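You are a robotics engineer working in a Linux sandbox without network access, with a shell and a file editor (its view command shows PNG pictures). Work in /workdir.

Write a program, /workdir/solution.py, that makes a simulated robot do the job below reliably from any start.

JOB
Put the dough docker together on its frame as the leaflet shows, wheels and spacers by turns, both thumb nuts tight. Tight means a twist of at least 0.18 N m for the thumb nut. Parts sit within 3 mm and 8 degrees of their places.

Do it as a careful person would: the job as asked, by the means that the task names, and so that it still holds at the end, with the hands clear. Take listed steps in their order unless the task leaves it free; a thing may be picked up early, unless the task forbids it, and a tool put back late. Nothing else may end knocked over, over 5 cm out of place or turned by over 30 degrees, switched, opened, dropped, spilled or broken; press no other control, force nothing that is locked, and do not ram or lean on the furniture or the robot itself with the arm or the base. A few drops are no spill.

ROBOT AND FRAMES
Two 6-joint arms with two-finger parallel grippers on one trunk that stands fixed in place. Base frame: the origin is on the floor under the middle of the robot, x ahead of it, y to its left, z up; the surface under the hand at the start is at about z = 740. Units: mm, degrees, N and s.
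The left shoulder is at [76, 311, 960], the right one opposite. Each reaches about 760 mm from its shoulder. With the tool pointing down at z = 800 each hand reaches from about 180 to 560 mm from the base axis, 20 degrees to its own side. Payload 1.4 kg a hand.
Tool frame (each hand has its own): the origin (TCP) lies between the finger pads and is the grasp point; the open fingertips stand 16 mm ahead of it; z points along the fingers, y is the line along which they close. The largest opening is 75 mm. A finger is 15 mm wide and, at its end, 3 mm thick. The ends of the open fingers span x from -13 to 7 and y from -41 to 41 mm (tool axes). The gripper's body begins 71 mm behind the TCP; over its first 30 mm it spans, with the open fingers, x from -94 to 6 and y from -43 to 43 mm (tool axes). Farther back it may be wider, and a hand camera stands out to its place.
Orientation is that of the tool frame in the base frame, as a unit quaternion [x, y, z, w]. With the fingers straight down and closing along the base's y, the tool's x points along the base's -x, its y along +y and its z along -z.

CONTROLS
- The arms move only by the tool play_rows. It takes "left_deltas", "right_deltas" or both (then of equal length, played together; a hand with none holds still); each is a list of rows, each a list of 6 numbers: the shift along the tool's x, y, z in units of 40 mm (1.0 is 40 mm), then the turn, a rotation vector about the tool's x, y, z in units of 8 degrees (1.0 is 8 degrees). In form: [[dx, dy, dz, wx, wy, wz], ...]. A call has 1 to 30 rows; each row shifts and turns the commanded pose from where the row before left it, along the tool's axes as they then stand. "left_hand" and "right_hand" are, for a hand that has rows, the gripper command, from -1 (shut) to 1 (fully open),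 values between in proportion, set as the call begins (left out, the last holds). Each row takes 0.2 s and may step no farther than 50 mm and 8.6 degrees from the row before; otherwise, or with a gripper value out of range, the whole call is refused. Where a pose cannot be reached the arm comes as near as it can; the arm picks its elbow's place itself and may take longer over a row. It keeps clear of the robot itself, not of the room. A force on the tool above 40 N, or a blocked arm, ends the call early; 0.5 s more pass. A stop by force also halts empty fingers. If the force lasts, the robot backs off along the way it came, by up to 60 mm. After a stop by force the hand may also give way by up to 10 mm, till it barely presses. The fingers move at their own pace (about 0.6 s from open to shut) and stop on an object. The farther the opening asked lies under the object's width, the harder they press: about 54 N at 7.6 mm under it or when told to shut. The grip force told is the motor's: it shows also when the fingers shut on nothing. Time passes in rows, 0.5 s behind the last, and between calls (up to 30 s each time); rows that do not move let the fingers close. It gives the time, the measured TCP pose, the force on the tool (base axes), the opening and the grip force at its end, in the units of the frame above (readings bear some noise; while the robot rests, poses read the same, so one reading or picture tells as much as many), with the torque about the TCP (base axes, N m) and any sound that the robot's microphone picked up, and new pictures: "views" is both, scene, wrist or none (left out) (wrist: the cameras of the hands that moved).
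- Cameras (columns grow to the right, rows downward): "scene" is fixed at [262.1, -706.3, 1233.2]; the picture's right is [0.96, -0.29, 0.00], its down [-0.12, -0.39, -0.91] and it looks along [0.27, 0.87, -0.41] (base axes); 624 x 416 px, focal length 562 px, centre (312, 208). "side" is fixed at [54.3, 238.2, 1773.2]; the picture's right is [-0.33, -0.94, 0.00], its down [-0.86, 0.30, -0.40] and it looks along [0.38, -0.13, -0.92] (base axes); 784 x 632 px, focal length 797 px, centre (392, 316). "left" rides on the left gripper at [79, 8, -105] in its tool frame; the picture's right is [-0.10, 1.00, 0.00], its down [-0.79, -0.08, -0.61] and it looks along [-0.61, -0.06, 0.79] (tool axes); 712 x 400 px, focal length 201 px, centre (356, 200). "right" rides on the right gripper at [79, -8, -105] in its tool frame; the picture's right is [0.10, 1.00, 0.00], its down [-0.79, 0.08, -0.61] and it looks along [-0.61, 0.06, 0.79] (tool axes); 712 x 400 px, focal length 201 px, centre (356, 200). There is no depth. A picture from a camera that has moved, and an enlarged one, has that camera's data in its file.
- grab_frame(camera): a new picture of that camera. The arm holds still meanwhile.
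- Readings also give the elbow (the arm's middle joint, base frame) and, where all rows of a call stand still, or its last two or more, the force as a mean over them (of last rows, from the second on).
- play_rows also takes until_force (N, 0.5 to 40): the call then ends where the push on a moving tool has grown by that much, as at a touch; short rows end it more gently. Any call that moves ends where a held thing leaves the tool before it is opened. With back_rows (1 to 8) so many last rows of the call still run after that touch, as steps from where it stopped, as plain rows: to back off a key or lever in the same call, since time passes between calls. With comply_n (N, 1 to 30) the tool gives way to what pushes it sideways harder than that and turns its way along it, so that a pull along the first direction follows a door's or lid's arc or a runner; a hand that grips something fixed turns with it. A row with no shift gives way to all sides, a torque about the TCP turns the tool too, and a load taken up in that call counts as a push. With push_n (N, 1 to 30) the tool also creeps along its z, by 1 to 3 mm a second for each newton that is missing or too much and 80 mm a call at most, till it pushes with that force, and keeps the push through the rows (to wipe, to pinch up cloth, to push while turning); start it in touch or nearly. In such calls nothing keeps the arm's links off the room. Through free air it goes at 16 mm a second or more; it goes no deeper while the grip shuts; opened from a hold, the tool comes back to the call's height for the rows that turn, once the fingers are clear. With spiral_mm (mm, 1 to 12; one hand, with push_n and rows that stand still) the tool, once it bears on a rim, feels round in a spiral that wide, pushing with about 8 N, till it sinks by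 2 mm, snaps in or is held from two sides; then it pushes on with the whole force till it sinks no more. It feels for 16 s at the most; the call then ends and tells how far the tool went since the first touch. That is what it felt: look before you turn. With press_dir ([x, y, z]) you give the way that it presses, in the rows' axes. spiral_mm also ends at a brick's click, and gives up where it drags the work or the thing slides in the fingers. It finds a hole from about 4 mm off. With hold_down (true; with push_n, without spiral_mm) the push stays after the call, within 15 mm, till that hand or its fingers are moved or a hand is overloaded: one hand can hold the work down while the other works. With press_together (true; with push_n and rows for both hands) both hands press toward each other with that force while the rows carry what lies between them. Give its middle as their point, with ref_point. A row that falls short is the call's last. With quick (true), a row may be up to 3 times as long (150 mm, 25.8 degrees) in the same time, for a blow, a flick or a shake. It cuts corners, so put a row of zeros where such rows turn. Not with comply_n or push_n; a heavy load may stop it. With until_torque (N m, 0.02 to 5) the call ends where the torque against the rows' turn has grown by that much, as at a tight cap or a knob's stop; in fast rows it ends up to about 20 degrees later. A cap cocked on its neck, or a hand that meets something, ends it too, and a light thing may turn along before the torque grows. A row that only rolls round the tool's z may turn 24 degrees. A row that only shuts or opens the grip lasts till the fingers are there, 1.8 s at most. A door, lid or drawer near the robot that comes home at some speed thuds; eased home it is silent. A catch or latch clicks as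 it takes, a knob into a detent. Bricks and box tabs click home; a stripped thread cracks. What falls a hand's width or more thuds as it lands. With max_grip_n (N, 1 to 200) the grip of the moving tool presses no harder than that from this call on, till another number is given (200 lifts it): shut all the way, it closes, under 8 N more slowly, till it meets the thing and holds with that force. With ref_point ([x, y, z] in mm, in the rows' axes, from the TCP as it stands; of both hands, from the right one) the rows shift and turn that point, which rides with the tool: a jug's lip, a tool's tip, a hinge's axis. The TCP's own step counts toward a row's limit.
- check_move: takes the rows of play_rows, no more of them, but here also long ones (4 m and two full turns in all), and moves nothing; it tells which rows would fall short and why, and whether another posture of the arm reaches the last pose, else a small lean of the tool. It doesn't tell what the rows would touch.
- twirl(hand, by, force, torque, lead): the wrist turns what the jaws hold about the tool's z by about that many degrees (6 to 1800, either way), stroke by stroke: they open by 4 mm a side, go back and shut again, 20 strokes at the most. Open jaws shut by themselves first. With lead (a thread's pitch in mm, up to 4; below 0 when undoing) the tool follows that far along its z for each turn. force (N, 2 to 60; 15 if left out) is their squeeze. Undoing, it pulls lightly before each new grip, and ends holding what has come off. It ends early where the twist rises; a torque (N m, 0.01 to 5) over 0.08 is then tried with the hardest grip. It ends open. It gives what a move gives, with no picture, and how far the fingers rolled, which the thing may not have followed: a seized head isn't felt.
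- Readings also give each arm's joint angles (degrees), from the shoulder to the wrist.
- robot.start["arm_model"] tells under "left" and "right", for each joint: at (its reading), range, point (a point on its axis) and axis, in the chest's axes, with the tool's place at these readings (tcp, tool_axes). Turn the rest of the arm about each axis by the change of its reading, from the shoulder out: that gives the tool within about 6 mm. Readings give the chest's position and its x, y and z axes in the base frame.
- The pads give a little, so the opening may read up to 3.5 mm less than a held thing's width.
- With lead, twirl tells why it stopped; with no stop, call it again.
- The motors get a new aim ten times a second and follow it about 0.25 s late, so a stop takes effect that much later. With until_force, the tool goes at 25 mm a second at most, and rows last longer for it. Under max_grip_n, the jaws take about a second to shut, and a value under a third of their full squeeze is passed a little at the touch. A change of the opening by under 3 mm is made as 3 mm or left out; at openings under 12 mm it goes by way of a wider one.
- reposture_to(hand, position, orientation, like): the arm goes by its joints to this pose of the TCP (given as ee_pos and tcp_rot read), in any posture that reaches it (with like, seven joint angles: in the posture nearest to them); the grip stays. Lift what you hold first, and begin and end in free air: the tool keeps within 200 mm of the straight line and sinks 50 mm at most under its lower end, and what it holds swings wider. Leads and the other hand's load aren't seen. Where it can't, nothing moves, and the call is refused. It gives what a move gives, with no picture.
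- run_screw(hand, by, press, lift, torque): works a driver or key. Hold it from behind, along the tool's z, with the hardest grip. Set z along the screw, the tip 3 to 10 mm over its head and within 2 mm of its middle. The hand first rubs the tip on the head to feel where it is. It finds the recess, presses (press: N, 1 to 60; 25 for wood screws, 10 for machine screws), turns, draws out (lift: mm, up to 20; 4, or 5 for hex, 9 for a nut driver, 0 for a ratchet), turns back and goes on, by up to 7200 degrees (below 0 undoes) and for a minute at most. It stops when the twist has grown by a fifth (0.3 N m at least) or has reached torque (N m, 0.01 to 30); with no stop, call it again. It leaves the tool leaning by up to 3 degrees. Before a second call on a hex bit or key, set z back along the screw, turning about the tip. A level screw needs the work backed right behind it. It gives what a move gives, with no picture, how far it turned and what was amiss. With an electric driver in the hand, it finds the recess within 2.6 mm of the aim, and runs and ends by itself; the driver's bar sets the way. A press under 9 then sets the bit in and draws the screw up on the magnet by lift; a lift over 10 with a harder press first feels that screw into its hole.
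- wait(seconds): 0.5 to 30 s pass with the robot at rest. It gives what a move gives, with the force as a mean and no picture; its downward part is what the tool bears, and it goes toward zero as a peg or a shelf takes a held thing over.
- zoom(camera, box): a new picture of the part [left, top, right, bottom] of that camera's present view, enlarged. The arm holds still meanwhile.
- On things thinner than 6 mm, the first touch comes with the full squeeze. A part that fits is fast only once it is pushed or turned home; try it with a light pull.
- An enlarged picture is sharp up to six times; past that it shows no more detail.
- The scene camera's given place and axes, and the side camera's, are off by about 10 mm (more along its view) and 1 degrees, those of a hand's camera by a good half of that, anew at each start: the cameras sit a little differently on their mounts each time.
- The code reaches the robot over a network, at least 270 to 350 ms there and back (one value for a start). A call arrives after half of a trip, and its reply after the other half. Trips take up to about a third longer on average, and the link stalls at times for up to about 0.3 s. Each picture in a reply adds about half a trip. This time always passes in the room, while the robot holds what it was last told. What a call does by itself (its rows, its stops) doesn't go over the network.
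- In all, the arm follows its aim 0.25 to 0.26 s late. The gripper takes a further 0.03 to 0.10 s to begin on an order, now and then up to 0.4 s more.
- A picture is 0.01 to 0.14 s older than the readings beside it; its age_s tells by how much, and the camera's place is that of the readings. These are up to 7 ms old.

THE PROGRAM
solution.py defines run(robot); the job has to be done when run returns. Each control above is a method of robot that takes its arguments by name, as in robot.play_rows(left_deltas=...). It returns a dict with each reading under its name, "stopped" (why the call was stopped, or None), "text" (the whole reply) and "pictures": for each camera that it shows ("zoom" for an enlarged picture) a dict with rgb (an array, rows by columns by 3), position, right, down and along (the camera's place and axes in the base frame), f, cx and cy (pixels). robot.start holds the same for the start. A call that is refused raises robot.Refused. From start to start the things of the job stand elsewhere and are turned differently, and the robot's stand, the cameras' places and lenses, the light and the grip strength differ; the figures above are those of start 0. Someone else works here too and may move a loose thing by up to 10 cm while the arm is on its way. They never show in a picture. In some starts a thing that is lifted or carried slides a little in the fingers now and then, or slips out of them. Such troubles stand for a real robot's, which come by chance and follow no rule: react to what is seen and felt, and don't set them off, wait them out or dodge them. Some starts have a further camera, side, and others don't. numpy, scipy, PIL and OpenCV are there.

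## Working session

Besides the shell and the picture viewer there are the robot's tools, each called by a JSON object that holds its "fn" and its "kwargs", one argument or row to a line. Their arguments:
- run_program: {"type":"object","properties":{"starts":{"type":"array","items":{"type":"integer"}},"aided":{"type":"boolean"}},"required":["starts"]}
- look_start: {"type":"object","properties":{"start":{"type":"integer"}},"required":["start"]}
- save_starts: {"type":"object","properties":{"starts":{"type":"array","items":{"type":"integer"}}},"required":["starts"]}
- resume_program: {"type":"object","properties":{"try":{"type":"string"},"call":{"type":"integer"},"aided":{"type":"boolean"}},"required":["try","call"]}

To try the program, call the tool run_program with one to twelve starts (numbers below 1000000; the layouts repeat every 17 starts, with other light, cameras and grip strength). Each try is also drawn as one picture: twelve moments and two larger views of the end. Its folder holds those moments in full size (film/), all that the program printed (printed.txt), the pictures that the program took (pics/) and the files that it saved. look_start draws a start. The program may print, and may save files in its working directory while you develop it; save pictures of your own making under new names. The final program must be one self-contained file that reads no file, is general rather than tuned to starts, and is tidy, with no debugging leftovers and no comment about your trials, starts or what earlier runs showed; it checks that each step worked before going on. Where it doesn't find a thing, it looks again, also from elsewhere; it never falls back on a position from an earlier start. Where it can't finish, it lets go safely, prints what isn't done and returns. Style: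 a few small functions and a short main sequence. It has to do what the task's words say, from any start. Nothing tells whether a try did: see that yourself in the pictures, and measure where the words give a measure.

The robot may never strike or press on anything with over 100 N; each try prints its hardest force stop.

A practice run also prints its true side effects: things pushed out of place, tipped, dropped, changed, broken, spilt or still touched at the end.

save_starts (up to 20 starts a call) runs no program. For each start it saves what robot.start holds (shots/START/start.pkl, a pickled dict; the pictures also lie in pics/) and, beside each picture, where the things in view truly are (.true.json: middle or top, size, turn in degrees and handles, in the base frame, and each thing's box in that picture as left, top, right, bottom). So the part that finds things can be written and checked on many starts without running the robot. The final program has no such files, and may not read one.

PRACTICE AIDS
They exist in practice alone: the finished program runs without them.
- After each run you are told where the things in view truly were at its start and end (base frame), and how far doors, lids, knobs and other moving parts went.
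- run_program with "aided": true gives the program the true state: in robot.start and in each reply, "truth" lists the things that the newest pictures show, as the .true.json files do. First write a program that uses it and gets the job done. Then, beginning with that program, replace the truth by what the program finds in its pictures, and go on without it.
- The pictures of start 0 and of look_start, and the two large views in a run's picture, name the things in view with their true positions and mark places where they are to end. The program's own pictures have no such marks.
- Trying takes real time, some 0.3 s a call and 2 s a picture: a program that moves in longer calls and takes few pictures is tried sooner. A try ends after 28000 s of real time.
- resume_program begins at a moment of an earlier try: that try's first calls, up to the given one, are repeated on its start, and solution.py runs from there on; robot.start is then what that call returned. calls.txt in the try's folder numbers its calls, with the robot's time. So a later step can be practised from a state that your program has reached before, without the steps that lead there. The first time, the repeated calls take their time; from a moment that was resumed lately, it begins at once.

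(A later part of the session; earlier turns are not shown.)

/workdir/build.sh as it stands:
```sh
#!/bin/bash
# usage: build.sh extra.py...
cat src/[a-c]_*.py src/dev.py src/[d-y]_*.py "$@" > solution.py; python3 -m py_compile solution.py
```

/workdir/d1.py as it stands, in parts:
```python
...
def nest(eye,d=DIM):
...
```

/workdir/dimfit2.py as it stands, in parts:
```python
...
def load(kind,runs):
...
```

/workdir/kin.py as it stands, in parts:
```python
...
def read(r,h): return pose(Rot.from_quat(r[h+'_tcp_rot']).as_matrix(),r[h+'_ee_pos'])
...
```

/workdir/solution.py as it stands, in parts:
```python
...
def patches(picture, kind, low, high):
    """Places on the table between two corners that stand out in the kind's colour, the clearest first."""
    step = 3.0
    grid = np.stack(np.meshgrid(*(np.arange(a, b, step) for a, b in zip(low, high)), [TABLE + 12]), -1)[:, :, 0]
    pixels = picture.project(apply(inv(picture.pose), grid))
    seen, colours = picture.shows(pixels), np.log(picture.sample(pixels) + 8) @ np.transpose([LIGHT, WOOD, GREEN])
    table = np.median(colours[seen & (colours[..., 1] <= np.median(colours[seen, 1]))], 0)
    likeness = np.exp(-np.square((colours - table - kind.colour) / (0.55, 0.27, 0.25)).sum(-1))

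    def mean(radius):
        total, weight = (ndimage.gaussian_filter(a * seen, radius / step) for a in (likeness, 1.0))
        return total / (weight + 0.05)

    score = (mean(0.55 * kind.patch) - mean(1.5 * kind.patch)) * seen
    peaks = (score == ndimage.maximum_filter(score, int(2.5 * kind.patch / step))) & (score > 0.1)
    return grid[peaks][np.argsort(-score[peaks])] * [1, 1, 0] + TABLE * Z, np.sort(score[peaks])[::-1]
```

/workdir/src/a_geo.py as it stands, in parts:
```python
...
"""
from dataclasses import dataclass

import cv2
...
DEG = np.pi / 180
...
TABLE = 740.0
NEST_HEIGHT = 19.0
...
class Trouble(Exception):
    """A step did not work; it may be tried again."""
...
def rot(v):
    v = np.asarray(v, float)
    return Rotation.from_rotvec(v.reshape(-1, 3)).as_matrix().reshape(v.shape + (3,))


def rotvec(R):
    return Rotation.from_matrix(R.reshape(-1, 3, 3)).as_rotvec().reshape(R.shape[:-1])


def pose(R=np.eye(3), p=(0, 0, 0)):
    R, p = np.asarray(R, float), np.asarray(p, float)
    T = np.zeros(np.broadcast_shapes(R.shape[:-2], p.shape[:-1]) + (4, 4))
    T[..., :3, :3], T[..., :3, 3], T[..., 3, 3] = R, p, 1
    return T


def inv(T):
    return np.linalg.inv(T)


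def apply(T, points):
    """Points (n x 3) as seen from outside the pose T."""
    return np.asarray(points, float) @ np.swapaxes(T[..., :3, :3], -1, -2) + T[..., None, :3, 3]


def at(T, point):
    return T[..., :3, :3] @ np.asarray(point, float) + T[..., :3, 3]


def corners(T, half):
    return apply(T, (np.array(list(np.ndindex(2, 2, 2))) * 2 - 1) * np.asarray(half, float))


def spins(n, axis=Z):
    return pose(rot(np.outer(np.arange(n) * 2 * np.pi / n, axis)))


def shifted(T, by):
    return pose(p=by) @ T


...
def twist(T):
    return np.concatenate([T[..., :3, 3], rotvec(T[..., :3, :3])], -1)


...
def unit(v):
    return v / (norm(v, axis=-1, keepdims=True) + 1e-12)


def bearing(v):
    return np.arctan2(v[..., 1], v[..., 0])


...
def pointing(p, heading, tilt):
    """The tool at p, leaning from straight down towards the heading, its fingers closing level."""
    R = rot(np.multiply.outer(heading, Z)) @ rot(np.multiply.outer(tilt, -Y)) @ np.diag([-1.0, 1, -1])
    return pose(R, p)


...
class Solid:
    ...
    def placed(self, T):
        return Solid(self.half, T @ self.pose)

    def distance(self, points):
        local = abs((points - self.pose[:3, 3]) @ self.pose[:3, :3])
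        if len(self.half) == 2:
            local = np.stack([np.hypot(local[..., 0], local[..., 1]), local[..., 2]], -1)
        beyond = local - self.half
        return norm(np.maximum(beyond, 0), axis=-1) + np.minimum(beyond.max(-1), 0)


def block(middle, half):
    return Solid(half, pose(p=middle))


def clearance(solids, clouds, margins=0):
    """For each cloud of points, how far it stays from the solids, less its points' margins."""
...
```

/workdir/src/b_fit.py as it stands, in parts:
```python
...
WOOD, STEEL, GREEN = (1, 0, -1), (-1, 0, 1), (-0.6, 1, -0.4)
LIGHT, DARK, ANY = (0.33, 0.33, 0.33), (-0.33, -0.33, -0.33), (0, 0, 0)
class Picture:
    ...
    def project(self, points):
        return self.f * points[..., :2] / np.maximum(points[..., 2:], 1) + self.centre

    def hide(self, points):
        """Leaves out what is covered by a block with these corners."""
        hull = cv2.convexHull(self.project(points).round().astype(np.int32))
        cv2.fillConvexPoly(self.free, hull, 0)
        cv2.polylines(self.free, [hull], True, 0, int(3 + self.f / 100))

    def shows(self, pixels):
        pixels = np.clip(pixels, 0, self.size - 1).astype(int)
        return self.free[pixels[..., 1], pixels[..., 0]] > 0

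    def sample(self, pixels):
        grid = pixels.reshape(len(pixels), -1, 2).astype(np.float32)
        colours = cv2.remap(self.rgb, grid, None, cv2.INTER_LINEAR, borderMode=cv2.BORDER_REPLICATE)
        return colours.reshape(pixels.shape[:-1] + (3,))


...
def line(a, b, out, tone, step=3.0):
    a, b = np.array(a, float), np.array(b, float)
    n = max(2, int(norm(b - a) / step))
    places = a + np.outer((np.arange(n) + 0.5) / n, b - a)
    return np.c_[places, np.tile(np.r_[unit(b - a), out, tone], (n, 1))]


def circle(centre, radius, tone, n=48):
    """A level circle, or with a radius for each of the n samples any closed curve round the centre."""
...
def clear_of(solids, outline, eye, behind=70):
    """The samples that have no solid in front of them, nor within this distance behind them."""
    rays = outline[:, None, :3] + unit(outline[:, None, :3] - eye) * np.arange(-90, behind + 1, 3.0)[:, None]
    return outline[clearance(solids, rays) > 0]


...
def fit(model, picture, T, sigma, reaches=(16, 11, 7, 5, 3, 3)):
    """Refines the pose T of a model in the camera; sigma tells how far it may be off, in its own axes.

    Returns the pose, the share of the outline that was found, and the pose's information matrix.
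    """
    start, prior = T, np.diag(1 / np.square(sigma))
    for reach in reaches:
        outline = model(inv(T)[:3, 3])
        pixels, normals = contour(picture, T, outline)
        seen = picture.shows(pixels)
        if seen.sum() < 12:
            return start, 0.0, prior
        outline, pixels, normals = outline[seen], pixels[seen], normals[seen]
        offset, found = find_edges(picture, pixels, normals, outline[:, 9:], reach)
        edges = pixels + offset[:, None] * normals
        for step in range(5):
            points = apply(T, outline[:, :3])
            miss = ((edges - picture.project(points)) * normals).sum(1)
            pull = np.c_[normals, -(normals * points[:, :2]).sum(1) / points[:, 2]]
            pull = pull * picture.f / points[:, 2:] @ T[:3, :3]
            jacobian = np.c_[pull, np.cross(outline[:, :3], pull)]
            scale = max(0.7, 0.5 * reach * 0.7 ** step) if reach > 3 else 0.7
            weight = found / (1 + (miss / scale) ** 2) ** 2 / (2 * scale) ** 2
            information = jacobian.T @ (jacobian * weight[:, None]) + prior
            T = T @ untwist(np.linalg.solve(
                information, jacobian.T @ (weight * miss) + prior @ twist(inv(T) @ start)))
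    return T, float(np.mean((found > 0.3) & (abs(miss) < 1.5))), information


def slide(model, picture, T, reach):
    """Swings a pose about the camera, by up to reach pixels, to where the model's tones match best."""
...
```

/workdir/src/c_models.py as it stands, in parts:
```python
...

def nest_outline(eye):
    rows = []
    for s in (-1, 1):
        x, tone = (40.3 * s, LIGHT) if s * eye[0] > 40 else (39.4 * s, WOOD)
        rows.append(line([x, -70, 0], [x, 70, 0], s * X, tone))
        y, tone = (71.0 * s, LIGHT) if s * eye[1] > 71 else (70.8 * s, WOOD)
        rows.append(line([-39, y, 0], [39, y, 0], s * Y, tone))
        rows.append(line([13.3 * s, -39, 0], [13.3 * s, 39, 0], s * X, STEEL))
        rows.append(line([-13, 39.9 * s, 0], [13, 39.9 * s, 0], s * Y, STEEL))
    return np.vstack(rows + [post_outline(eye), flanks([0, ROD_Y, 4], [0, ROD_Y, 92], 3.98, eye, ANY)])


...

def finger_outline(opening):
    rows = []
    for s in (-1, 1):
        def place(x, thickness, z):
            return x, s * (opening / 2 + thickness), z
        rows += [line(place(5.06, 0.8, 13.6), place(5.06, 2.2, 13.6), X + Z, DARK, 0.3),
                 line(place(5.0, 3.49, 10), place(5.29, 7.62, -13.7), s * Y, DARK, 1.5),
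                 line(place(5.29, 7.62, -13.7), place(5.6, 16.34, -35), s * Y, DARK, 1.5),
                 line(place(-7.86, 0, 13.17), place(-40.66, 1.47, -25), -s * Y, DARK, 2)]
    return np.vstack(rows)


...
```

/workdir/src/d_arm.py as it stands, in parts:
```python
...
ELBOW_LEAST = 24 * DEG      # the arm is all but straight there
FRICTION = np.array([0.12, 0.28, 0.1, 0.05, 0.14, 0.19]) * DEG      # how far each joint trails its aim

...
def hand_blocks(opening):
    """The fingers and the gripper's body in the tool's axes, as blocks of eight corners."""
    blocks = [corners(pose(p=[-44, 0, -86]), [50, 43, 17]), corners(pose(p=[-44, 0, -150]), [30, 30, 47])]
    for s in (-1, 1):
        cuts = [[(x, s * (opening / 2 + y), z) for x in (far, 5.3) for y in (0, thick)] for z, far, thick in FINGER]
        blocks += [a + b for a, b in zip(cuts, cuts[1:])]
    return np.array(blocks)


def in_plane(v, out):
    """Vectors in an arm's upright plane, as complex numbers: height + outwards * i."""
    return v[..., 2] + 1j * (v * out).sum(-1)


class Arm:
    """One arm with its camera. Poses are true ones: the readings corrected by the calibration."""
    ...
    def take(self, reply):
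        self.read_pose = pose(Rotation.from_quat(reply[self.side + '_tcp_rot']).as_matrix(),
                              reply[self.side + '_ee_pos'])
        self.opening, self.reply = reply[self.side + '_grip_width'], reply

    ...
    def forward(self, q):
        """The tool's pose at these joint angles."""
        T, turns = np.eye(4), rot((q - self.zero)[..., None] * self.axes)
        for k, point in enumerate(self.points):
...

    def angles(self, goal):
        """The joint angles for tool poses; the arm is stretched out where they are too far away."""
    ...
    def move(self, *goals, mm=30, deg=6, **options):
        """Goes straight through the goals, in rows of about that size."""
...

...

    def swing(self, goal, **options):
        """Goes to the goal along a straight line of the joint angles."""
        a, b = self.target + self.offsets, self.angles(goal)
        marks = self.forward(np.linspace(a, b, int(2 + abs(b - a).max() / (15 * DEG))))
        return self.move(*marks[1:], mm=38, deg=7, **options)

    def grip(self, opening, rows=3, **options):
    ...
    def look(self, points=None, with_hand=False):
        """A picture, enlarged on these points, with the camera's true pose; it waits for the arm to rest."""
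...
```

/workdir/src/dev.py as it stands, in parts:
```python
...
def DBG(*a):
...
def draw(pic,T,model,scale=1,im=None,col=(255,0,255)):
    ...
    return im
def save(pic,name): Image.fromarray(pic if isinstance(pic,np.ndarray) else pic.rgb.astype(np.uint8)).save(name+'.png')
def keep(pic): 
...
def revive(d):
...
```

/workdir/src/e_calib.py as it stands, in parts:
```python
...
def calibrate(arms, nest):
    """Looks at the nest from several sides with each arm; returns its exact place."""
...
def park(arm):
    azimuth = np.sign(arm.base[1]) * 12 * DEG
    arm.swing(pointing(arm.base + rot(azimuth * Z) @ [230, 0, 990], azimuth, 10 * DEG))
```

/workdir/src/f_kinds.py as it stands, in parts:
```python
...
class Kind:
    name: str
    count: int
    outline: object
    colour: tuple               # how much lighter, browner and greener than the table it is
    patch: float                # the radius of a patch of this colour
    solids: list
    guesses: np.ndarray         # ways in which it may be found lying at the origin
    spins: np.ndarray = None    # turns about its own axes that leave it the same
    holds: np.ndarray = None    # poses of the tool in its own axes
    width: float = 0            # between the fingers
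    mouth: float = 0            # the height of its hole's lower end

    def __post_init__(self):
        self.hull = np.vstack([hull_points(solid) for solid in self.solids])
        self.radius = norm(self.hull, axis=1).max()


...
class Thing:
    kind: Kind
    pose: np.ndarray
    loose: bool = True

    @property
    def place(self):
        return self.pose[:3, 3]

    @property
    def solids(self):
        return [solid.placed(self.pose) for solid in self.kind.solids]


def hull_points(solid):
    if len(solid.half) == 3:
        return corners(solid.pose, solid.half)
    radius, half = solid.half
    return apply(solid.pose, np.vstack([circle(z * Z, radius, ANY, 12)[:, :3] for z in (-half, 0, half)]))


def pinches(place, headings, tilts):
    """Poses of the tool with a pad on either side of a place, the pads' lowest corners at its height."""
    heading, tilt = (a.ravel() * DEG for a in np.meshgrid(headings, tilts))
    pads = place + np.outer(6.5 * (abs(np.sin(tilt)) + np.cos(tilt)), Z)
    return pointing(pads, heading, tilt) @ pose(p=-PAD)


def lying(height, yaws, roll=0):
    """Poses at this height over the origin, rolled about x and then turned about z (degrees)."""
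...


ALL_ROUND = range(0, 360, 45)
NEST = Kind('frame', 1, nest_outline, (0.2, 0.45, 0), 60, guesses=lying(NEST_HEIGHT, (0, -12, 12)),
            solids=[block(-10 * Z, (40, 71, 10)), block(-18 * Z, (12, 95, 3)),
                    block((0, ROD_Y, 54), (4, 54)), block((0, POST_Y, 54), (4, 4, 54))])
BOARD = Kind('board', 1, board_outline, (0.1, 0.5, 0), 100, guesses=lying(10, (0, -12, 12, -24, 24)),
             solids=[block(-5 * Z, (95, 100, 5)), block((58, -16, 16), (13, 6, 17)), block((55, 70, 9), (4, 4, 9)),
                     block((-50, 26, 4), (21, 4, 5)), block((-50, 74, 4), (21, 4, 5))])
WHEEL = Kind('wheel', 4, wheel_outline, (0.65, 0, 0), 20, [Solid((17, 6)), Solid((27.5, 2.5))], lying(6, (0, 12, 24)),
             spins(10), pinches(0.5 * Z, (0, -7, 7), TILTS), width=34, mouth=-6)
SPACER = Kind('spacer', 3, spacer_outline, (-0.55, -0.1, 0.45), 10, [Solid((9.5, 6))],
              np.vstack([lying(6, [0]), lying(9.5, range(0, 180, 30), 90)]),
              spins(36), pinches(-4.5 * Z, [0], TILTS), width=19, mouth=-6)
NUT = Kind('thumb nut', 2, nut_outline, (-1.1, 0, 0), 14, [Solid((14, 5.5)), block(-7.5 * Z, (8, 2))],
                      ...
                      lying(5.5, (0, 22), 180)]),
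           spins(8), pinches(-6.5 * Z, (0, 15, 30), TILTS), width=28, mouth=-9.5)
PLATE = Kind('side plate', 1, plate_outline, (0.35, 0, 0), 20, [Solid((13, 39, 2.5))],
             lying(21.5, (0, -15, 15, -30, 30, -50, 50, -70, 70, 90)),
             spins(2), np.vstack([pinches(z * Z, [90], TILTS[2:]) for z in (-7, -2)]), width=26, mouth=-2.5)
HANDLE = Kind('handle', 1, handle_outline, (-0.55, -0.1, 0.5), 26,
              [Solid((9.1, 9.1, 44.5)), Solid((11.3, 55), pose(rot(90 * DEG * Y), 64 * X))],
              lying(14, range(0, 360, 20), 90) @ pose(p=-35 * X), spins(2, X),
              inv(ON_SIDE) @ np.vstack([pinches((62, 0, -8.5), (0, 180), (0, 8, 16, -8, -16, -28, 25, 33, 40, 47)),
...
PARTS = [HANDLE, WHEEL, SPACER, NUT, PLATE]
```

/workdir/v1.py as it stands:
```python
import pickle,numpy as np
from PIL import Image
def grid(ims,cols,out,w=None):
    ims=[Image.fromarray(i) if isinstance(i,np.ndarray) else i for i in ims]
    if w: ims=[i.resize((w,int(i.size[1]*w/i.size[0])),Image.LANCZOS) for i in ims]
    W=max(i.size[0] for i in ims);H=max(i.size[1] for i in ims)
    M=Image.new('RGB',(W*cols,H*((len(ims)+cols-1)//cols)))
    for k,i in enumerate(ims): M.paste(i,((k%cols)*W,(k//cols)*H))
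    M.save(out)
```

```bash
cd /workdir && cat > t12.py <<'EOF'
from t10 import *
from dimfit3 import refine
d=dict(w=200.,h=300.,lean=30.)
def leaf(eye):
    up=np.array([np.sin(d['lean']*DEG),0,np.cos(d['lean']*DEG)]);w,h=d['w'],d['h']
    return np.vstack([line([0,-w,0],[0,w,0],-up,ANY,8.1),line(h*up-w*Y,h*up+w*Y,up,ANY,8.1)]+[line(s*w*Y,s*w*Y+h*up,s*Y,ANY,8.1) for s in(-1,1)])
ims=[]
for s in (0,1,9,13):
    st=pickle.load(open(f'runs/007_start{s}/state.pkl','rb'));nest=st['nest']
    L=[e for e in pickle.load(open(f'runs/007_start{s}/log.pkl','rb')) if e['kind']=='survey']
    for k in (1,5):
        e=L[k];p=revive(e['pic'])
        for b in hand_blocks(75):p.hide(apply(inv(st['arms'][e['side']]['mount']),b))
        im=p.rgb.astype(np.uint8).copy()
        for x in range(650,801,50):
            for y in range(-300,301,100):
                u=p.project(apply(inv(p.pose),[[x,y,740]]))[0];cv2.circle(im,tuple(u.round().astype(int)),2,(255,0,0) if x!=700 or y else (0,0,255),-1)
        ims.append(im[::-1,::-1][20:320].copy());print(s,nest[:3,3],np.degrees(bearing(nest[:3,0])))
grid(ims,2,'a.png')
EOF
python3 t12.py; grep -il leaflet runs/007_start*/* shots/0/pics/*; grep -i -o '.\{0,30\}leaflet.\{0,200\}' runs/007_start*/printed.txt shots/0/pics/*json | head
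```

```text
0 [503.34  44.58 759.  ] 0.6032746977128013
0 [503.34  44.58 759.  ] 0.6032746977128013
1 [500.16 -63.58 759.  ] 0.035895177108927284
1 [500.16 -63.58 759.  ] 0.035895177108927284
9 [548.86  -9.46 759.  ] 0.6449887414425084
9 [548.86  -9.46 759.  ] 0.6449887414425084
13 [509.77 -49.8  759.  ] 1.7260461143868198
13 [509.77 -49.8  759.  ] 1.7260461143868198grep: runs/007_start0/film: Is a directory
grep: runs/007_start0/pics: Is a directory
grep: runs/007_start1/film: Is a directory
grep: runs/007_start1/pics: Is a directory
grep: runs/007_start13/film: Is a directory
grep: runs/007_start13/pics: Is a directory
grep: runs/007_start9/film: Is a directory
grep: runs/007_start9/pics: Is a directory
```

View /workdir/a.png

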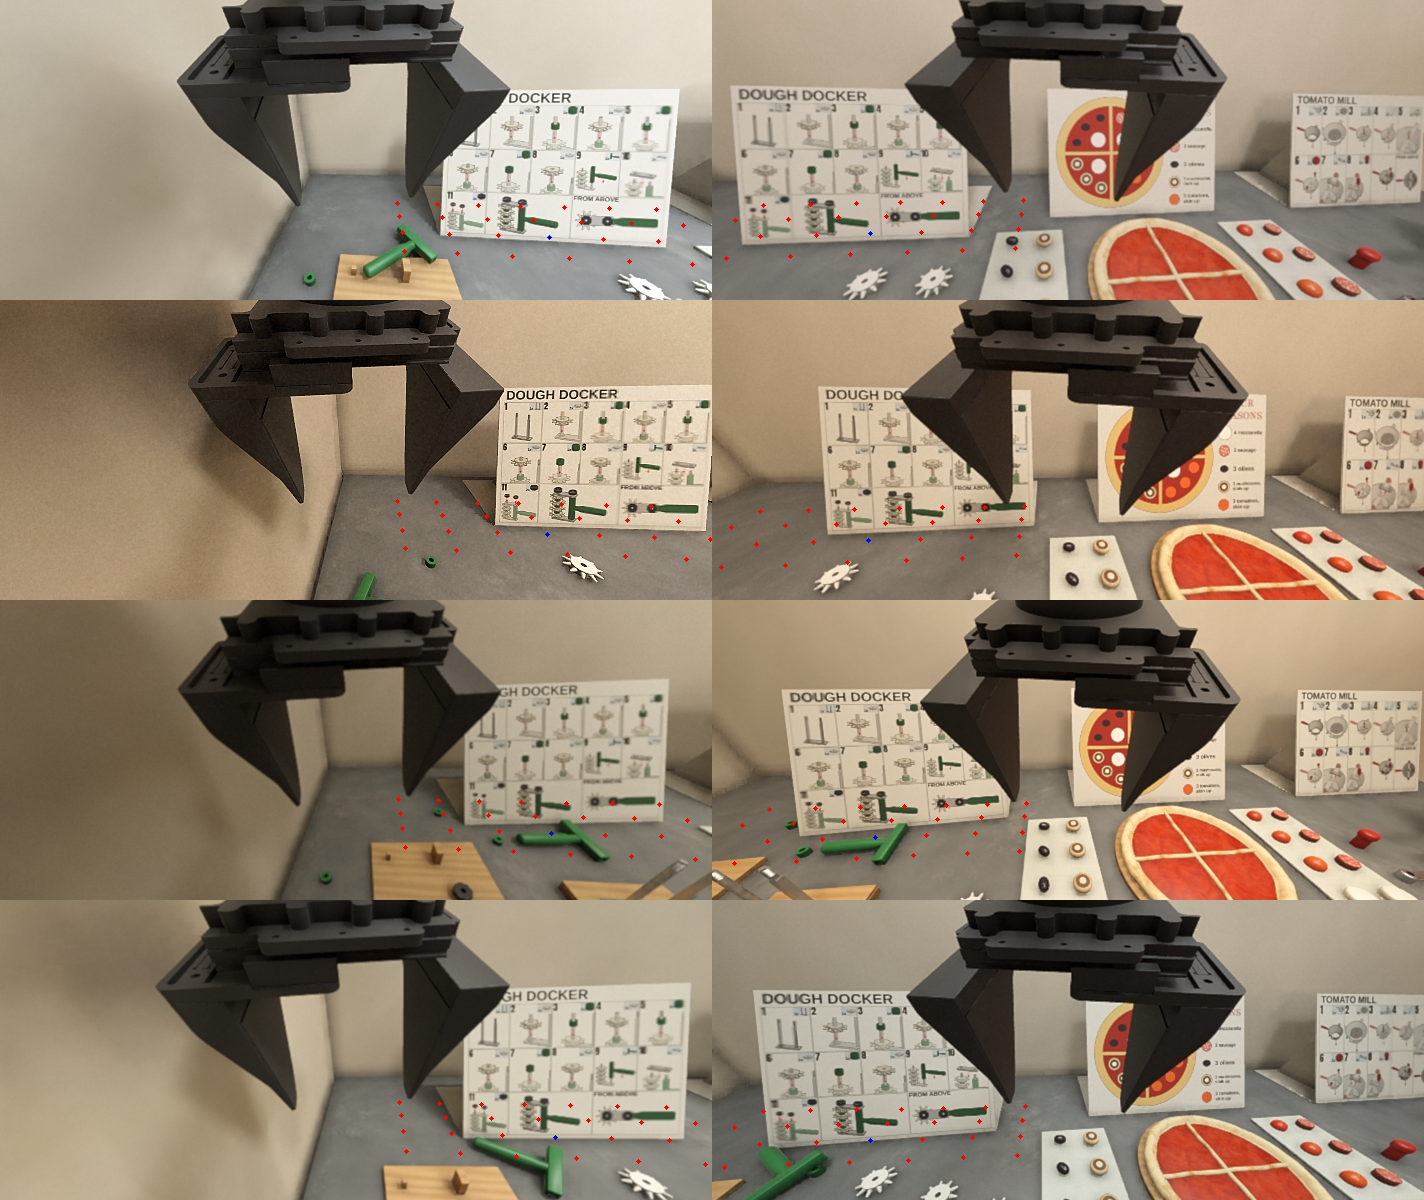

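```bash
cd /workdir && cat > t13.py <<'EOF'
from t10 import *
from dimfit3 import refine
d=dict(w=200.,h=300.,lean=30.)
def leaf(eye):
    up=np.array([np.sin(d['lean']*DEG),0,np.cos(d['lean']*DEG)]);w,h=d['w'],d['h']
    return np.vstack([line([0,-w,0],[0,w,0],-up,LIGHT,8.1),line(h*up-w*Y,h*up+w*Y,up,ANY,8.1)]+[line(s*w*Y,s*w*Y+h*up,s*Y,ANY,8.1) for s in(-1,1)])
pts={(0,1):[(441,238),(666,246),None,(680,89)],(0,5):[(29,245),(256,233),(19,85),None],(9,1):[(464,224),(664,221),None,(668,80)],(9,5):[(87,235),(296,216),(70,90),None],(13,1):[(463,238),(684,238),None,(690,83)],(13,5):[(55,245),(285,229),(41,91),None],(1,5):[(116,234),(322,225),(107,87),(319,90)]}
ims=[];obs=[]
for (s,k),q in pts.items():
    st=pickle.load(open(f'runs/007_start{s}/state.pkl','rb'))
    e=[e for e in pickle.load(open(f'runs/007_start{s}/log.pkl','rb')) if e['kind']=='survey'][k];p=revive(e['pic'])
    for b in hand_blocks(75):p.hide(apply(inv(st['arms'][e['side']]['mount']),b))
    obs.append((p,[None if u is None else np.array([711-u[0],399-20-u[1]]) for u in q],st['nest']))
def res(x):
    w,h,l=x[:3];up=np.array([np.sin(l),0,np.cos(l)]);r=[]
    for (p,q,_),y in zip(obs,x[3:].reshape(-1,3)):
        u=p.project(apply(inv(p.pose)@pose(rot(y[2]*Z),[y[0],y[1],740]),[w*Y,-w*Y,w*Y+h*up,-w*Y+h*up]))
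        r+=[a-b for a,b in zip(u,q) if b is not None]
    return np.concatenate(r)
r=least_squares(res,np.r_[200,300,.5,np.tile([700,0,0],len(obs))]);x=r.x;print(x[:2],x[2]/DEG,r.fun.std())
for o,y in zip(obs,x[3:].reshape(-1,3)):print(y[:2]-o[2][:2,3],y[2]/DEG)
EOF
python3 t13.py
```

```text
[209.53 297.01] 30.54042137539573 1.250396557316715
[184.49 -35.55] -0.6002550346632127
[184.05 -36.35] 0.3392720149670369
[182.13 -33.54] 4.20414551232647
[183.44 -44.27] 5.098410369771793
[188.07  23.51] 3.2566514276763434
[197.72  15.9 ] 4.587270533194648
[226.18 -56.69] 1.9141701128858288
```

```bash
cd /workdir
python3 - <<'EOF'
s=open('src/c_models.py').read()
s=s.replace('''def finger_outline(''','''def leaflet_outline(eye):
    """It leans back from its lower edge."""
    up = LEANING[:3, 2]
    return np.vstack([line(-210 * Y, 210 * Y, -up, LIGHT, 4), line(297 * up - 210 * Y, 297 * up + 210 * Y, up, ANY, 12)]
                     + [line(s * 210 * Y, s * 210 * Y + 297 * up, s * Y, ANY, 6) for s in (-1, 1)])


def finger_outline(''').replace('''def nest_outline(''','''LEANING = pose(rot(30 * DEG * Y))


def nest_outline(''')
open('src/c_models.py','w').write(s)
s=open('src/b_fit.py').read()
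s=s.replace("""    return T, float(np.mean((found > 0.3) & (abs(miss) < 1.5))), information""","""    return T, np.sum((found > 0.3) & (abs(miss) < 1.5)) / max(seen.sum(), 0.5 * len(seen)), information""")
open('src/b_fit.py','w').write(s)
s=open('src/f_kinds.py').read()
a=s.index('def hull_points');b=s.index('def pinches')
s=s[:a]+'''def hull_points(solid):
    if len(solid.half) == 3:
        return skin(corners(solid.pose, solid.half), max(6, solid.half.max() / 6))
    radius, half = solid.half
    rings = [circle(z * Z, radius, ANY, 12)[:, :3] for z in np.linspace(-half, half, int(3 + half / 5))]
    return apply(solid.pose, np.vstack(rings))


'''+s[b:]
s=s.replace("WHEEL = Kind(","""LEAFLET = Kind('leaflet', 1, leaflet_outline, (0.5, 0, 0), 100, guesses=lying(0, (0, -6, 6)),
               solids=[block((2, 0, 149), (3, 210, 149)).placed(LEANING), block((150, 0, 20), (110, 210, 20))])
WHEEL = Kind(""")
open('src/f_kinds.py','w').write(s)
s=open('src/a_geo.py').read()
s=s.replace('''def spins(''','''def skin(eight, step):
    """Points at most a step apart on the surface of a block with these eight corners."""
    points, outer = np.reshape(eight, (2, 2, 2, 3)), False
    for axis in range(3):
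        a, b = np.moveaxis(points, axis, 0)
        points = np.linspace(a, b, int(2 + norm(b - a, axis=-1).max() / step), axis=axis)
    outer = np.pad(np.zeros(np.array(points.shape[:3]) - 2, bool), 1, constant_values=True)
    return points[outer]


def spins(''').replace("points, outer = np.reshape(eight, (2, 2, 2, 3)), False","points = np.reshape(eight, (2, 2, 2, 3))")
open('src/a_geo.py','w').write(s)
s=open('src/d_arm.py').read()
s=s.replace("corners(pose(p=[-44, 0, -150]), [30, 30, 47])]","corners(pose(p=[-44, 0, -170]), [28, 28, 67])]")
s=s.replace('''    def swing(self, goal, **options):
        """Goes to the goal along a straight line of the joint angles."""
        a, b = self.target + self.offsets, self.angles(goal)
        marks = self.forward(np.linspace(a, b, int(2 + abs(b - a).max() / (15 * DEG))))
        return self.move(*marks[1:], mm=38, deg=7, **options)
''','''    def arc(self, start, goal):
        """Poses along the straight line of the joint angles."""
        a, b = self.angles(start), self.angles(goal)
        return self.forward(np.linspace(a, b, int(2 + abs(b - a).max() / (15 * DEG))))

    def swing(self, goal, **options):
        return self.move(*self.arc(self.goal, goal)[1:], mm=38, deg=7, **options)

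    def raised(self, T, by):
        """This much higher, and as much nearer to the robot as the arm's reach demands."""
        T = shifted(T, max(by, 0) * Z)
        for _ in range(15):
            if self.angles(T)[2] - self.offsets[2] < ELBOW_LEAST:
                T = shifted(T, 4 * unit((self.base - T[:3, 3]) * [1, 1, 0]))
        return T

    def travel(self, goal, load=np.zeros((1, 3)), opening=None):
        """Goes up, across above the frame's studs and down to the goal; load is points that ride along."""
        points = np.vstack([hand_points(75)[0], load])

        def clear(T):
            return self.raised(T, CROSSING - apply(T, points)[:, 2].min())

        start = self.goal
        if norm((goal - start)[:2, 3]) < 12 and norm(twist(inv(start) @ goal)[3:]) < 6 * DEG:
            marks = []
        else:
            marks = [self.raised(start, min(40, (clear(start) - start)[2, 3]))]
            marks += [clear(T) for T in self.arc(clear(start), clear(goal))]
        if not self.move(*marks, goal, mm=36, deg=7, opening=opening):
            raise Trouble(f'the {self.side} arm was stopped: {self.reply["stopped"]}')
''')
s=s.replace('''def in_plane(''','''@cache
def hand_points(opening):
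    """Points all over the hand and its camera, with the margin that each is to keep from things."""
    blocks = hand_blocks(opening)
    camera = [corners(pose(p=[79, 0, -105]), [13, 21, 13]), corners(pose(p=[25, 0, -112]), [40, 8, 6])]
    points = np.vstack([skin(blocks[0], 12), skin(blocks[1], 22)] + [skin(b, 9) for b in [*blocks[2:], *camera]])
    return points, np.interp(points[:, 2], [-70, -20, 5], [2.5, 0.5, -1.5])


def in_plane(''')
s=s.replace("FRICTION =","CROSSING = 892.0            # the height above which the hands cross the bench\nFRICTION =")
open('src/d_arm.py','w').write(s)
s=open('src/a_geo.py').read()
s=s.replace("from dataclasses import dataclass\n","from dataclasses import dataclass, field\nfrom functools import cache\n")
open('src/a_geo.py','w').write(s)
s=open('src/f_kinds.py').read()
s=s.replace("    loose: bool = True\n","    loose: bool = True\n    failed: list = field(default_factory=list)      # poses of the tool with which it could not be taken\n")
open('src/f_kinds.py','w').write(s)
EOF
cat > src/g_see.py <<'EOF'
# ---------------------------------------------------------------- finding and measuring things

# Views of the bench: azimuth towards the arm's own side (degrees), reach and height (mm), tilt (degrees).
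SURVEY_VIEWS = [(-25, 250, 1040, 22), (-12, 430, 1000, 24), (-12, 230, 1030, 0), (14, 330, 1020, 20),
                (-38, 430, 1000, 18), (-20, 480, 1040, 5)]


def view_bench(arm, view):
    azimuth, reach, height, tilt = view
    azimuth *= np.sign(arm.base[1]) * DEG
    arm.travel(pointing(arm.base + rot(azimuth * Z) @ [reach, 0, height], azimuth, tilt * DEG), opening=75)
    return arm.look()


def patches(picture, kind, low, high):
    """Places on the table between two corners that stand out in the kind's colour, the clearest first."""
    step = 3.0
    grid = np.stack(np.meshgrid(*(np.arange(a, b, step) for a, b in zip(low, high)), [TABLE + 12]), -1)[:, :, 0]
    pixels = picture.project(apply(inv(picture.pose), grid))
    seen, colours = picture.shows(pixels), np.log(picture.sample(pixels) + 8) @ np.transpose([LIGHT, WOOD, GREEN])
    table = np.median(colours[seen & (colours[..., 1] <= np.median(colours[seen, 1]))], 0)
    likeness = np.exp(-np.square((colours - table - kind.colour) / (0.55, 0.27, 0.25)).sum(-1))

    def mean(radius):
        total, weight = (ndimage.gaussian_filter(a * seen, radius / step) for a in (likeness, 1.0))
        return total / (weight + 0.05)

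    score = (mean(0.55 * kind.patch) - mean(1.5 * kind.patch)) * seen
    peaks = (score == ndimage.maximum_filter(score, int(2.5 * kind.patch / step))) & (score > 0.1)
    return list(grid[peaks][np.argsort(-score[peaks])] - 12 * Z)


def match(picture, outline, guess, doubt, turn, screens=()):
    """Fits an outline that may lie this far from the guess (mm, radians), behind these solids.

    Returns its pose and the share of it that was found.
    """
    screens = [solid.placed(inv(guess)) for solid in screens if solid.distance(guess[:3, 3]) < 120]

    def model(eye):
        return clear_of(screens, outline(eye), eye, behind=-1)

    T = inv(picture.pose) @ guess
    T = slide(model, picture, T, picture.f * doubt / norm(T[:3, 3]))
    sigma = np.r_[np.full(3, 3 + doubt / 2), np.broadcast_to(turn, 3)]
    T, _, _ = fit(model, picture, T, sigma, (14, 9, 6))
    T, share, _ = fit(model, picture, T, sigma, (5, 3, 3))
    return picture.pose @ T, share


def identify(picture, kind, spot, doubt, screens=()):
    """The pose of a thing of this kind that lies near a spot in one of its usual ways, or None."""
    best, most = None, 0.55
    for guess in kind.guesses:
        T, share = match(picture, kind.outline, shifted(guess, spot), doubt, kind.turn, screens)
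        if share > most + 0.02 and -25 < apply(T, kind.hull)[:, 2].min() - TABLE < 45:
            best, most = T, share
        if most > 0.85:
            break
    DBG('  identify', kind.name, spot[:2], most, None if best is None else best[:3, 3])
    return best


def find_nest(arms):
    for view in SURVEY_VIEWS:
        for arm in arms:
            for spot in patches(view_bench(arm, view), NEST, (250, -350), (750, 350))[:3]:
                picture = arm.look(corners(pose(p=spot), (90, 130, 40)))
                if (T := identify(picture, NEST, spot, 50)) is not None:
                    return pose(rot(bearing(T[:3, 0]) * Z), [*T[:2, 3], TABLE + NEST_HEIGHT])
            park(arm)
    raise Trouble('the frame was not found')


class Bench:
    """What is known of the things on the table."""

    def __init__(self, arms, nest):
        self.arms, self.nest, self.things = arms, nest, [Thing(NEST, nest, loose=False)]
        self.low, self.high = (225, nest[1, 3] - 295), nest[:2, 3] + (280, 510)
        self.bounds = [block(at(nest, (0, -710, 0)), (600, 400, 12)), block(at(nest, (0, 745, 0)), (600, 200, 600)),
                       block((0, 0, 500), (150, 600, 340))]       # the next job's tray, the wall, the robot
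        self.busy = None

    def of(self, kind):
        return [thing for thing in self.things if thing.kind is kind]

    def solids(self, but=None):
        return self.bounds + [solid for thing in self.things if thing is not but for solid in thing.solids]

    def use(self, arm):
        """Gets the other arm out of the way."""
        if self.busy not in (None, arm):
            park(self.busy)
        self.busy = arm

    def grounded(self, kind, T):
        """The pose without the small error in height that would leave a thing in the air or in the table."""
        hull = apply(T, kind.hull)
        board = [solid for thing in self.of(BOARD) for solid in thing.solids if kind in PARTS]
        return shifted(T, -np.clip(min(hull[:, 2].min() - TABLE, clearance(board, hull)), -7, 7) * Z)

    def note(self, kind, T):
        if kind in (WHEEL, SPACER, PLATE) and T[2, 2] < 0:
            T = T @ spins(2, X)[1]
        return self.grounded(kind, T)

    def candidates(self, picture, kind):
        """Where a thing of this kind may lie, and how far from there."""
        if kind is LEAFLET:
            return [(at(self.nest, (200, 0, -NEST_HEIGHT)), 110)]
        for thing in self.things:
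            for solid in thing.solids * (thing.kind is not BOARD):
                picture.hide(apply(inv(picture.pose), hull_points(solid)))
        spots = patches(picture, kind, self.low, self.high)[:kind.count - len(self.of(kind)) + 2]
        return [(spot, 6 + 0.4 * kind.radius) for spot in spots]

    def survey(self, kinds):
        """Looks from one place after another until all things of these kinds are known."""
        for arm, view in [(arm, view) for half in (SURVEY_VIEWS[:3], SURVEY_VIEWS[3:]) for arm in self.arms
                          for view in half]:
            missing = [kind for kind in kinds if len(self.of(kind)) < kind.count]
            if not missing:
                return
            self.use(arm)
            picture = view_bench(arm, view)
            DBG('view', arm.side, view, [k.name for k in missing])
            for kind in missing:
                for spot, doubt in self.candidates(picture, kind):
                    if len(self.of(kind)) < kind.count:
                        self.inspect(arm, kind, spot, doubt)

    def inspect(self, arm, kind, spot, doubt):
        picture = arm.look(corners(pose(p=spot + 10 * Z), np.array([1, 1, 0.4]) * (kind.radius + doubt)))
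        screens = [solid for thing in self.things if thing.kind is not BOARD for solid in thing.solids]
        T = identify(picture, kind, spot, doubt, screens)
        if T is not None and all(norm(T[:3, 3] - thing.place) > 15 for thing in self.of(kind)):
            self.things.append(Thing(kind, self.note(kind, T), loose=kind in PARTS))


EOF
python3 - <<'EOF'
s=open('/workdir/src/f_kinds.py').read()
s=s.replace("    spins: np.ndarray = None ","    turn: tuple                 # how far it may be turned from these, about its own axes\n    spins: np.ndarray = None ")
s=s.replace("guesses=lying(NEST_HEIGHT, (0, -12, 12)),","guesses=lying(NEST_HEIGHT, (0, -12, 12)), turn=(0.1, 0.1, 0.2),")
s=s.replace("guesses=lying(10, (0, -12, 12, -24, 24)),","guesses=lying(10, (0, -12, 12, -24, 24)), turn=(0.002, 0.002, 0.2),")
s=s.replace("guesses=lying(0, (0, -6, 6)),","guesses=lying(0, (0, -6, 6)), turn=(0.003, 0.01, 0.1),")
s=s.replace("lying(6, (0, 12, 24)),\n             spins(10)","lying(6, (0, 12, 24)),\n             (0.05, 0.05, 0.3), spins(10)")
s=s.replace("              spins(36)","              (0.05, 0.05, 0.3), spins(36)").replace("           spins(8)","           (0.1, 0.1, 0.3), spins(8)").replace("             spins(2), np","             (0.03, 0.03, 0.2), spins(2), np").replace("pose(p=-35 * X), spins(2, X),","pose(p=-35 * X), (0.1, 0.2, 0.1), spins(2, X),")
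open('/workdir/src/f_kinds.py','w').write(s)
s=open('/workdir/src/e_calib.py').read()
s=s.replace("    arm.swing(pointing(arm.base + rot(azimuth * Z) @ [230, 0, 990], azimuth, 10 * DEG))","    arm.travel(pointing(arm.base + rot(azimuth * Z) @ [230, 0, 990], azimuth, 10 * DEG))")
open('/workdir/src/e_calib.py','w').write(s)
EOF
cat >> src/dev.py <<'EOF'


class Spy:
    """counts calls, keeps the last truth"""
    def __init__(s,r,n=0): s.r=r;s.start=r.start;s.Refused=r.Refused;s.last=r.start;s.n=n;s.t=0
    def __getattr__(s,k):
        def f(**kw):
            x=getattr(s.r,k)(**kw);s.n+=1;s.t=x.get('time',s.t)
            if x.get('truth'):s.last=x
            if x.get('stopped'):DBG('  STOPPED',k,x['stopped'])
            for l in x['text'].split('\n'):
                if 'sound' in l.lower() or 'heard' in l.lower():DBG('  SOUND',l)
            return x
        return f
def CHECKPOINT(bench,name):
    r=bench.arms[0].robot
    d=dict(n=r.n,nest=bench.nest,busy=bench.busy and bench.busy.side,things=[(t.kind.name,t.pose,t.loose) for t in bench.things],
           arms={a.side:{k:(keep(v) if k=='lens' else v) for k,v in a.__dict__.items() if k not in('robot','reply')} for a in bench.arms})
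    pickle.dump(d,open(f'cp_{name}.pkl','wb'));DBG('CHECKPOINT',name,'call',r.n,'time',r.t)
def RESTORE(path,robot=None):
    d=pickle.load(open(path,'rb'));arms=[];robot=robot and Spy(robot,d['n'])
    for side,v in d['arms'].items():
        a=Arm.__new__(Arm);a.__dict__.update(v);a.lens=revive(a.lens);a.robot=robot;arms.append(a)
        if robot and side+'_ee_pos' in robot.start:a.take(robot.start)
    b=Bench(arms,d['nest']);K={k.name:k for k in [NEST,BOARD,LEAFLET]+PARTS}
    b.things=[Thing(K[n],T,l) for n,T,l in d['things']];b.busy=next((a for a in arms if a.side==d['busy']),None)
    return b
def SHOW(picture,T,outline,name):
    SHOW.n=getattr(SHOW,'n',0)+1
    im=draw(picture,inv(picture.pose)@T,outline) if T is not None else picture.rgb.astype(np.uint8)
    Image.fromarray(im[::-1,::-1].copy()).save(f'v{SHOW.n:03d}_{name}.jpg',quality=88)


EOF
cat > exp10.py <<'EOF'
def run(robot):
    robot=Spy(robot)
    arms=[Arm(robot,h) for h in('left','right')]
    for a in arms:park(a)
    nest=find_nest(arms);DBG('nest',nest[:3,3],robot.t)
    nest=calibrate(arms,nest);DBG('nest',nest[:3,3],robot.t)
    bench=Bench(arms,nest);bench.survey([LEAFLET,BOARD]+PARTS)
    for t in bench.things:DBG(t.kind.name,t.place,np.degrees(np.arccos(t.pose[2,2])),np.degrees(bearing(t.pose[:3,0])))
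    CHECKPOINT(bench,'survey')
    print([ (k.name,len(bench.of(k))) for k in [LEAFLET,BOARD]+PARTS if len(bench.of(k))!=k.count],robot.t,time.process_time())
EOF
sed -i "s/^    DBG('  identify'.*/&\n    SHOW(picture, best, kind.outline, 'id_' + kind.name[:5])/" src/g_see.py
./build.sh exp10.py; cat > t14.py <<'EOF'
from t10 import *
print(len(hand_points(43)[0]),[(k.name,len(k.hull),round(k.radius)) for k in [NEST,BOARD,LEAFLET]+PARTS])
ims=[]
for s in (0,1,9,13):
    st=pickle.load(open(f'runs/007_start{s}/state.pkl','rb'));nest=st['nest']
    L=[e for e in pickle.load(open(f'runs/007_start{s}/log.pkl','rb')) if e['kind']=='survey']
    for k in (0,1,5):
        e=L[k];p=revive(e['pic'])
        for b in hand_blocks(75):p.hide(apply(inv(st['arms'][e['side']]['mount']),b))
        t0=time.time();T=identify(p,LEAFLET,at(nest,(200,0,-19)),110)
        print(s,k,None if T is None else (T[:3,3]-nest[:3,3],np.degrees(rotvec(T[:3,:3]))),time.time()-t0)
EOF
python3 t14.py; tail -12 log.txt; rm -f v0*.jpg log.txt
```

```text
1486 [('frame', 560, 112), ('board', 682, 138), ('leaflet', 544, 365), ('handle', 344, 120), ('wheel', 84, 28), ('spacer', 48, 11), ('thumb nut', 84, 15), ('side plate', 168, 41)]
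0 0 (array([181.76, -17.91, -20.5 ]), array([-1.06,  0.56, -3.3 ])) 0.04164767265319824
0 1 (array([198.89, -42.84, -31.65]), array([-1.7 , -0.45, -2.91])) 0.10399913787841797
0 5 (array([192.51, -15.6 , -34.17]), array([-0.22,  0.44,  0.04])) 0.07260942459106445
1 0 (array([221.99, -45.04, -26.92]), array([-1.22,  0.32, -2.14])) 0.03648710250854492
1 1 (array([229.08, -63.84, -25.62]), array([-1.97, -1.18, -2.16])) 0.03736162185668945
1 5 (array([227.28, -50.52, -21.29]), array([-1.7 , -2.  , -0.43])) 0.10352444648742676
9 0 (array([175.27, -28.91, -20.73]), array([-0.47,  0.82,  2.91])) 0.03797769546508789
9 1 (array([192.24, -43.22, -28.96]), array([-0.62,  0.29,  3.19])) 0.03628659248352051
9 5 (array([186.01, -34.5 , -24.2 ]), array([-0.9 ,  0.54,  4.21])) 0.03738903999328613
13 0 (array([179.58,  21.57, -18.2 ]), array([1.02, 1.16, 3.65])) 0.03815889358520508
13 1 (array([193.57,  17.85, -25.15]), array([0.04, 0.58, 2.51])) 0.10071945190429688
13 5 (array([190.5 ,   7.21, -15.73]), array([-0.05, -0.12,  3.91])) 0.09153318405151367
  identify leaflet [703.33  46.68] 0.99 [685.1   26.67 738.5 ]
  identify leaflet [703.33  46.68] 0.92 [702.23   1.74 727.35]
  identify leaflet [703.33  46.68] 0.91 [695.85  28.97 724.83]
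  identify leaflet [700.16 -63.45] 0.98 [ 722.15 -108.61  732.08]
  identify leaflet [700.16 -63.45] 0.97 [ 729.24 -127.42  733.38]
  identify leaflet [700.16 -63.45] 0.88 [ 727.43 -114.1   737.71]
  identify leaflet [748.85  -7.21] 0.96 [724.13 -38.36 738.27]
  identify leaflet [748.85  -7.21] 0.89 [741.1  -52.68 730.04]
  identify leaflet [748.85  -7.21] 0.96 [734.87 -43.95 734.8 ]
  identify leaflet [709.68 -43.77] 1.00 [689.35 -28.22 740.8 ]
  identify leaflet [709.68 -43.77] 0.92 [703.35 -31.94 733.85]
  identify leaflet [709.68 -43.77] 0.95 [700.27 -42.59 743.27]
```

```bash
cd /workdir && python3 - <<'EOF'
s=open('src/g_see.py').read()
s=s.replace("""    T = slide(model, picture, T, picture.f * doubt / norm(T[:3, 3]))
""","""    T[:3, 3] = slide(model, picture, T, picture.f * doubt / norm(T[:3, 3]))[:3, 3]
""")
a=s.index("    def grounded(");b=s.index("    def candidates(")
s=s[:a]+'''    def grounded(self, kind, T, way=Z, most=7):
        """The pose moved along the way, by the small error that would leave a thing in the air or in the table."""
        if kind in (WHEEL, SPACER, PLATE) and T[2, 2] < 0:
            T = T @ spins(2, X)[1]
        hull = apply(T, kind.hull)
        board = [solid for thing in self.of(BOARD) for solid in thing.solids if kind in PARTS]
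        gap = min(hull[:, 2].min() - TABLE, clearance(board, hull))
        return shifted(T, -np.clip(gap, -most, most) * way / way[2])

'''+s[b:]
s=s.replace("            self.things.append(Thing(kind, self.note(kind, T), loose=kind in PARTS))","            T = self.grounded(kind, T, (picture.pose - T)[:3, 3], 15)\n            self.things.append(Thing(kind, T, loose=kind in PARTS))")
open('src/g_see.py','w').write(s)
s=open('src/f_kinds.py').read()
s=s.replace("block((2, 0, 149), (3, 210, 149))","block((1, 0, 149), (2, 210, 148))").replace("block(-18 * Z, (12, 95, 3))","block(-17 * Z, (12, 95, 2))").replace("block(-10 * Z, (40, 71, 10))","block(-9.5 * Z, (40, 71, 9.5))")
open('src/f_kinds.py','w').write(s)
EOF
./build.sh exp10.py; python3 t14.py | tail -12 | cut -c1-70; rm -f v0*.jpg log.txt
```

```text
0 0 (array([178.73, -20.19, -18.42]), array([ 0.04,  0.45, -1.65])) 0.
0 1 (array([188.96, -34.98, -20.96]), array([ 0.01, -0.02, -1.25])) 0.
0 5 (array([185.2 , -31.61, -26.06]), array([0.04, 0.38, 0.32])) 0.043
1 0 (array([214.56, -42.53, -20.89]), array([ 0.08,  0.66, -0.61])) 0.
1 1 (array([222.25, -52.17, -18.94]), array([ 0.1 , -0.13, -0.06])) 0.
1 5 (array([233.15, -54.89, -27.02]), array([-0.02, -0.09,  1.28])) 0.
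9 0 (array([174.69, -30.9 , -20.28]), array([0.03, 0.71, 3.66])) 0.037
9 1 (array([182.32, -33.86, -18.85]), array([0.33, 0.44, 4.52])) 0.037
9 5 (array([191.79, -31.15, -29.74]), array([0.02, 0.3 , 5.27])) 0.037
13 0 (array([181.41,  25.18, -19.89]), array([0.03, 0.83, 2.41])) 0.03
13 1 (array([193.64,  17.8 , -25.22]), array([0.02, 0.57, 2.51])) 0.03
13 5 (array([196.46,  17.43, -22.39]), array([-0.  , -0.12,  3.98])) 0
```

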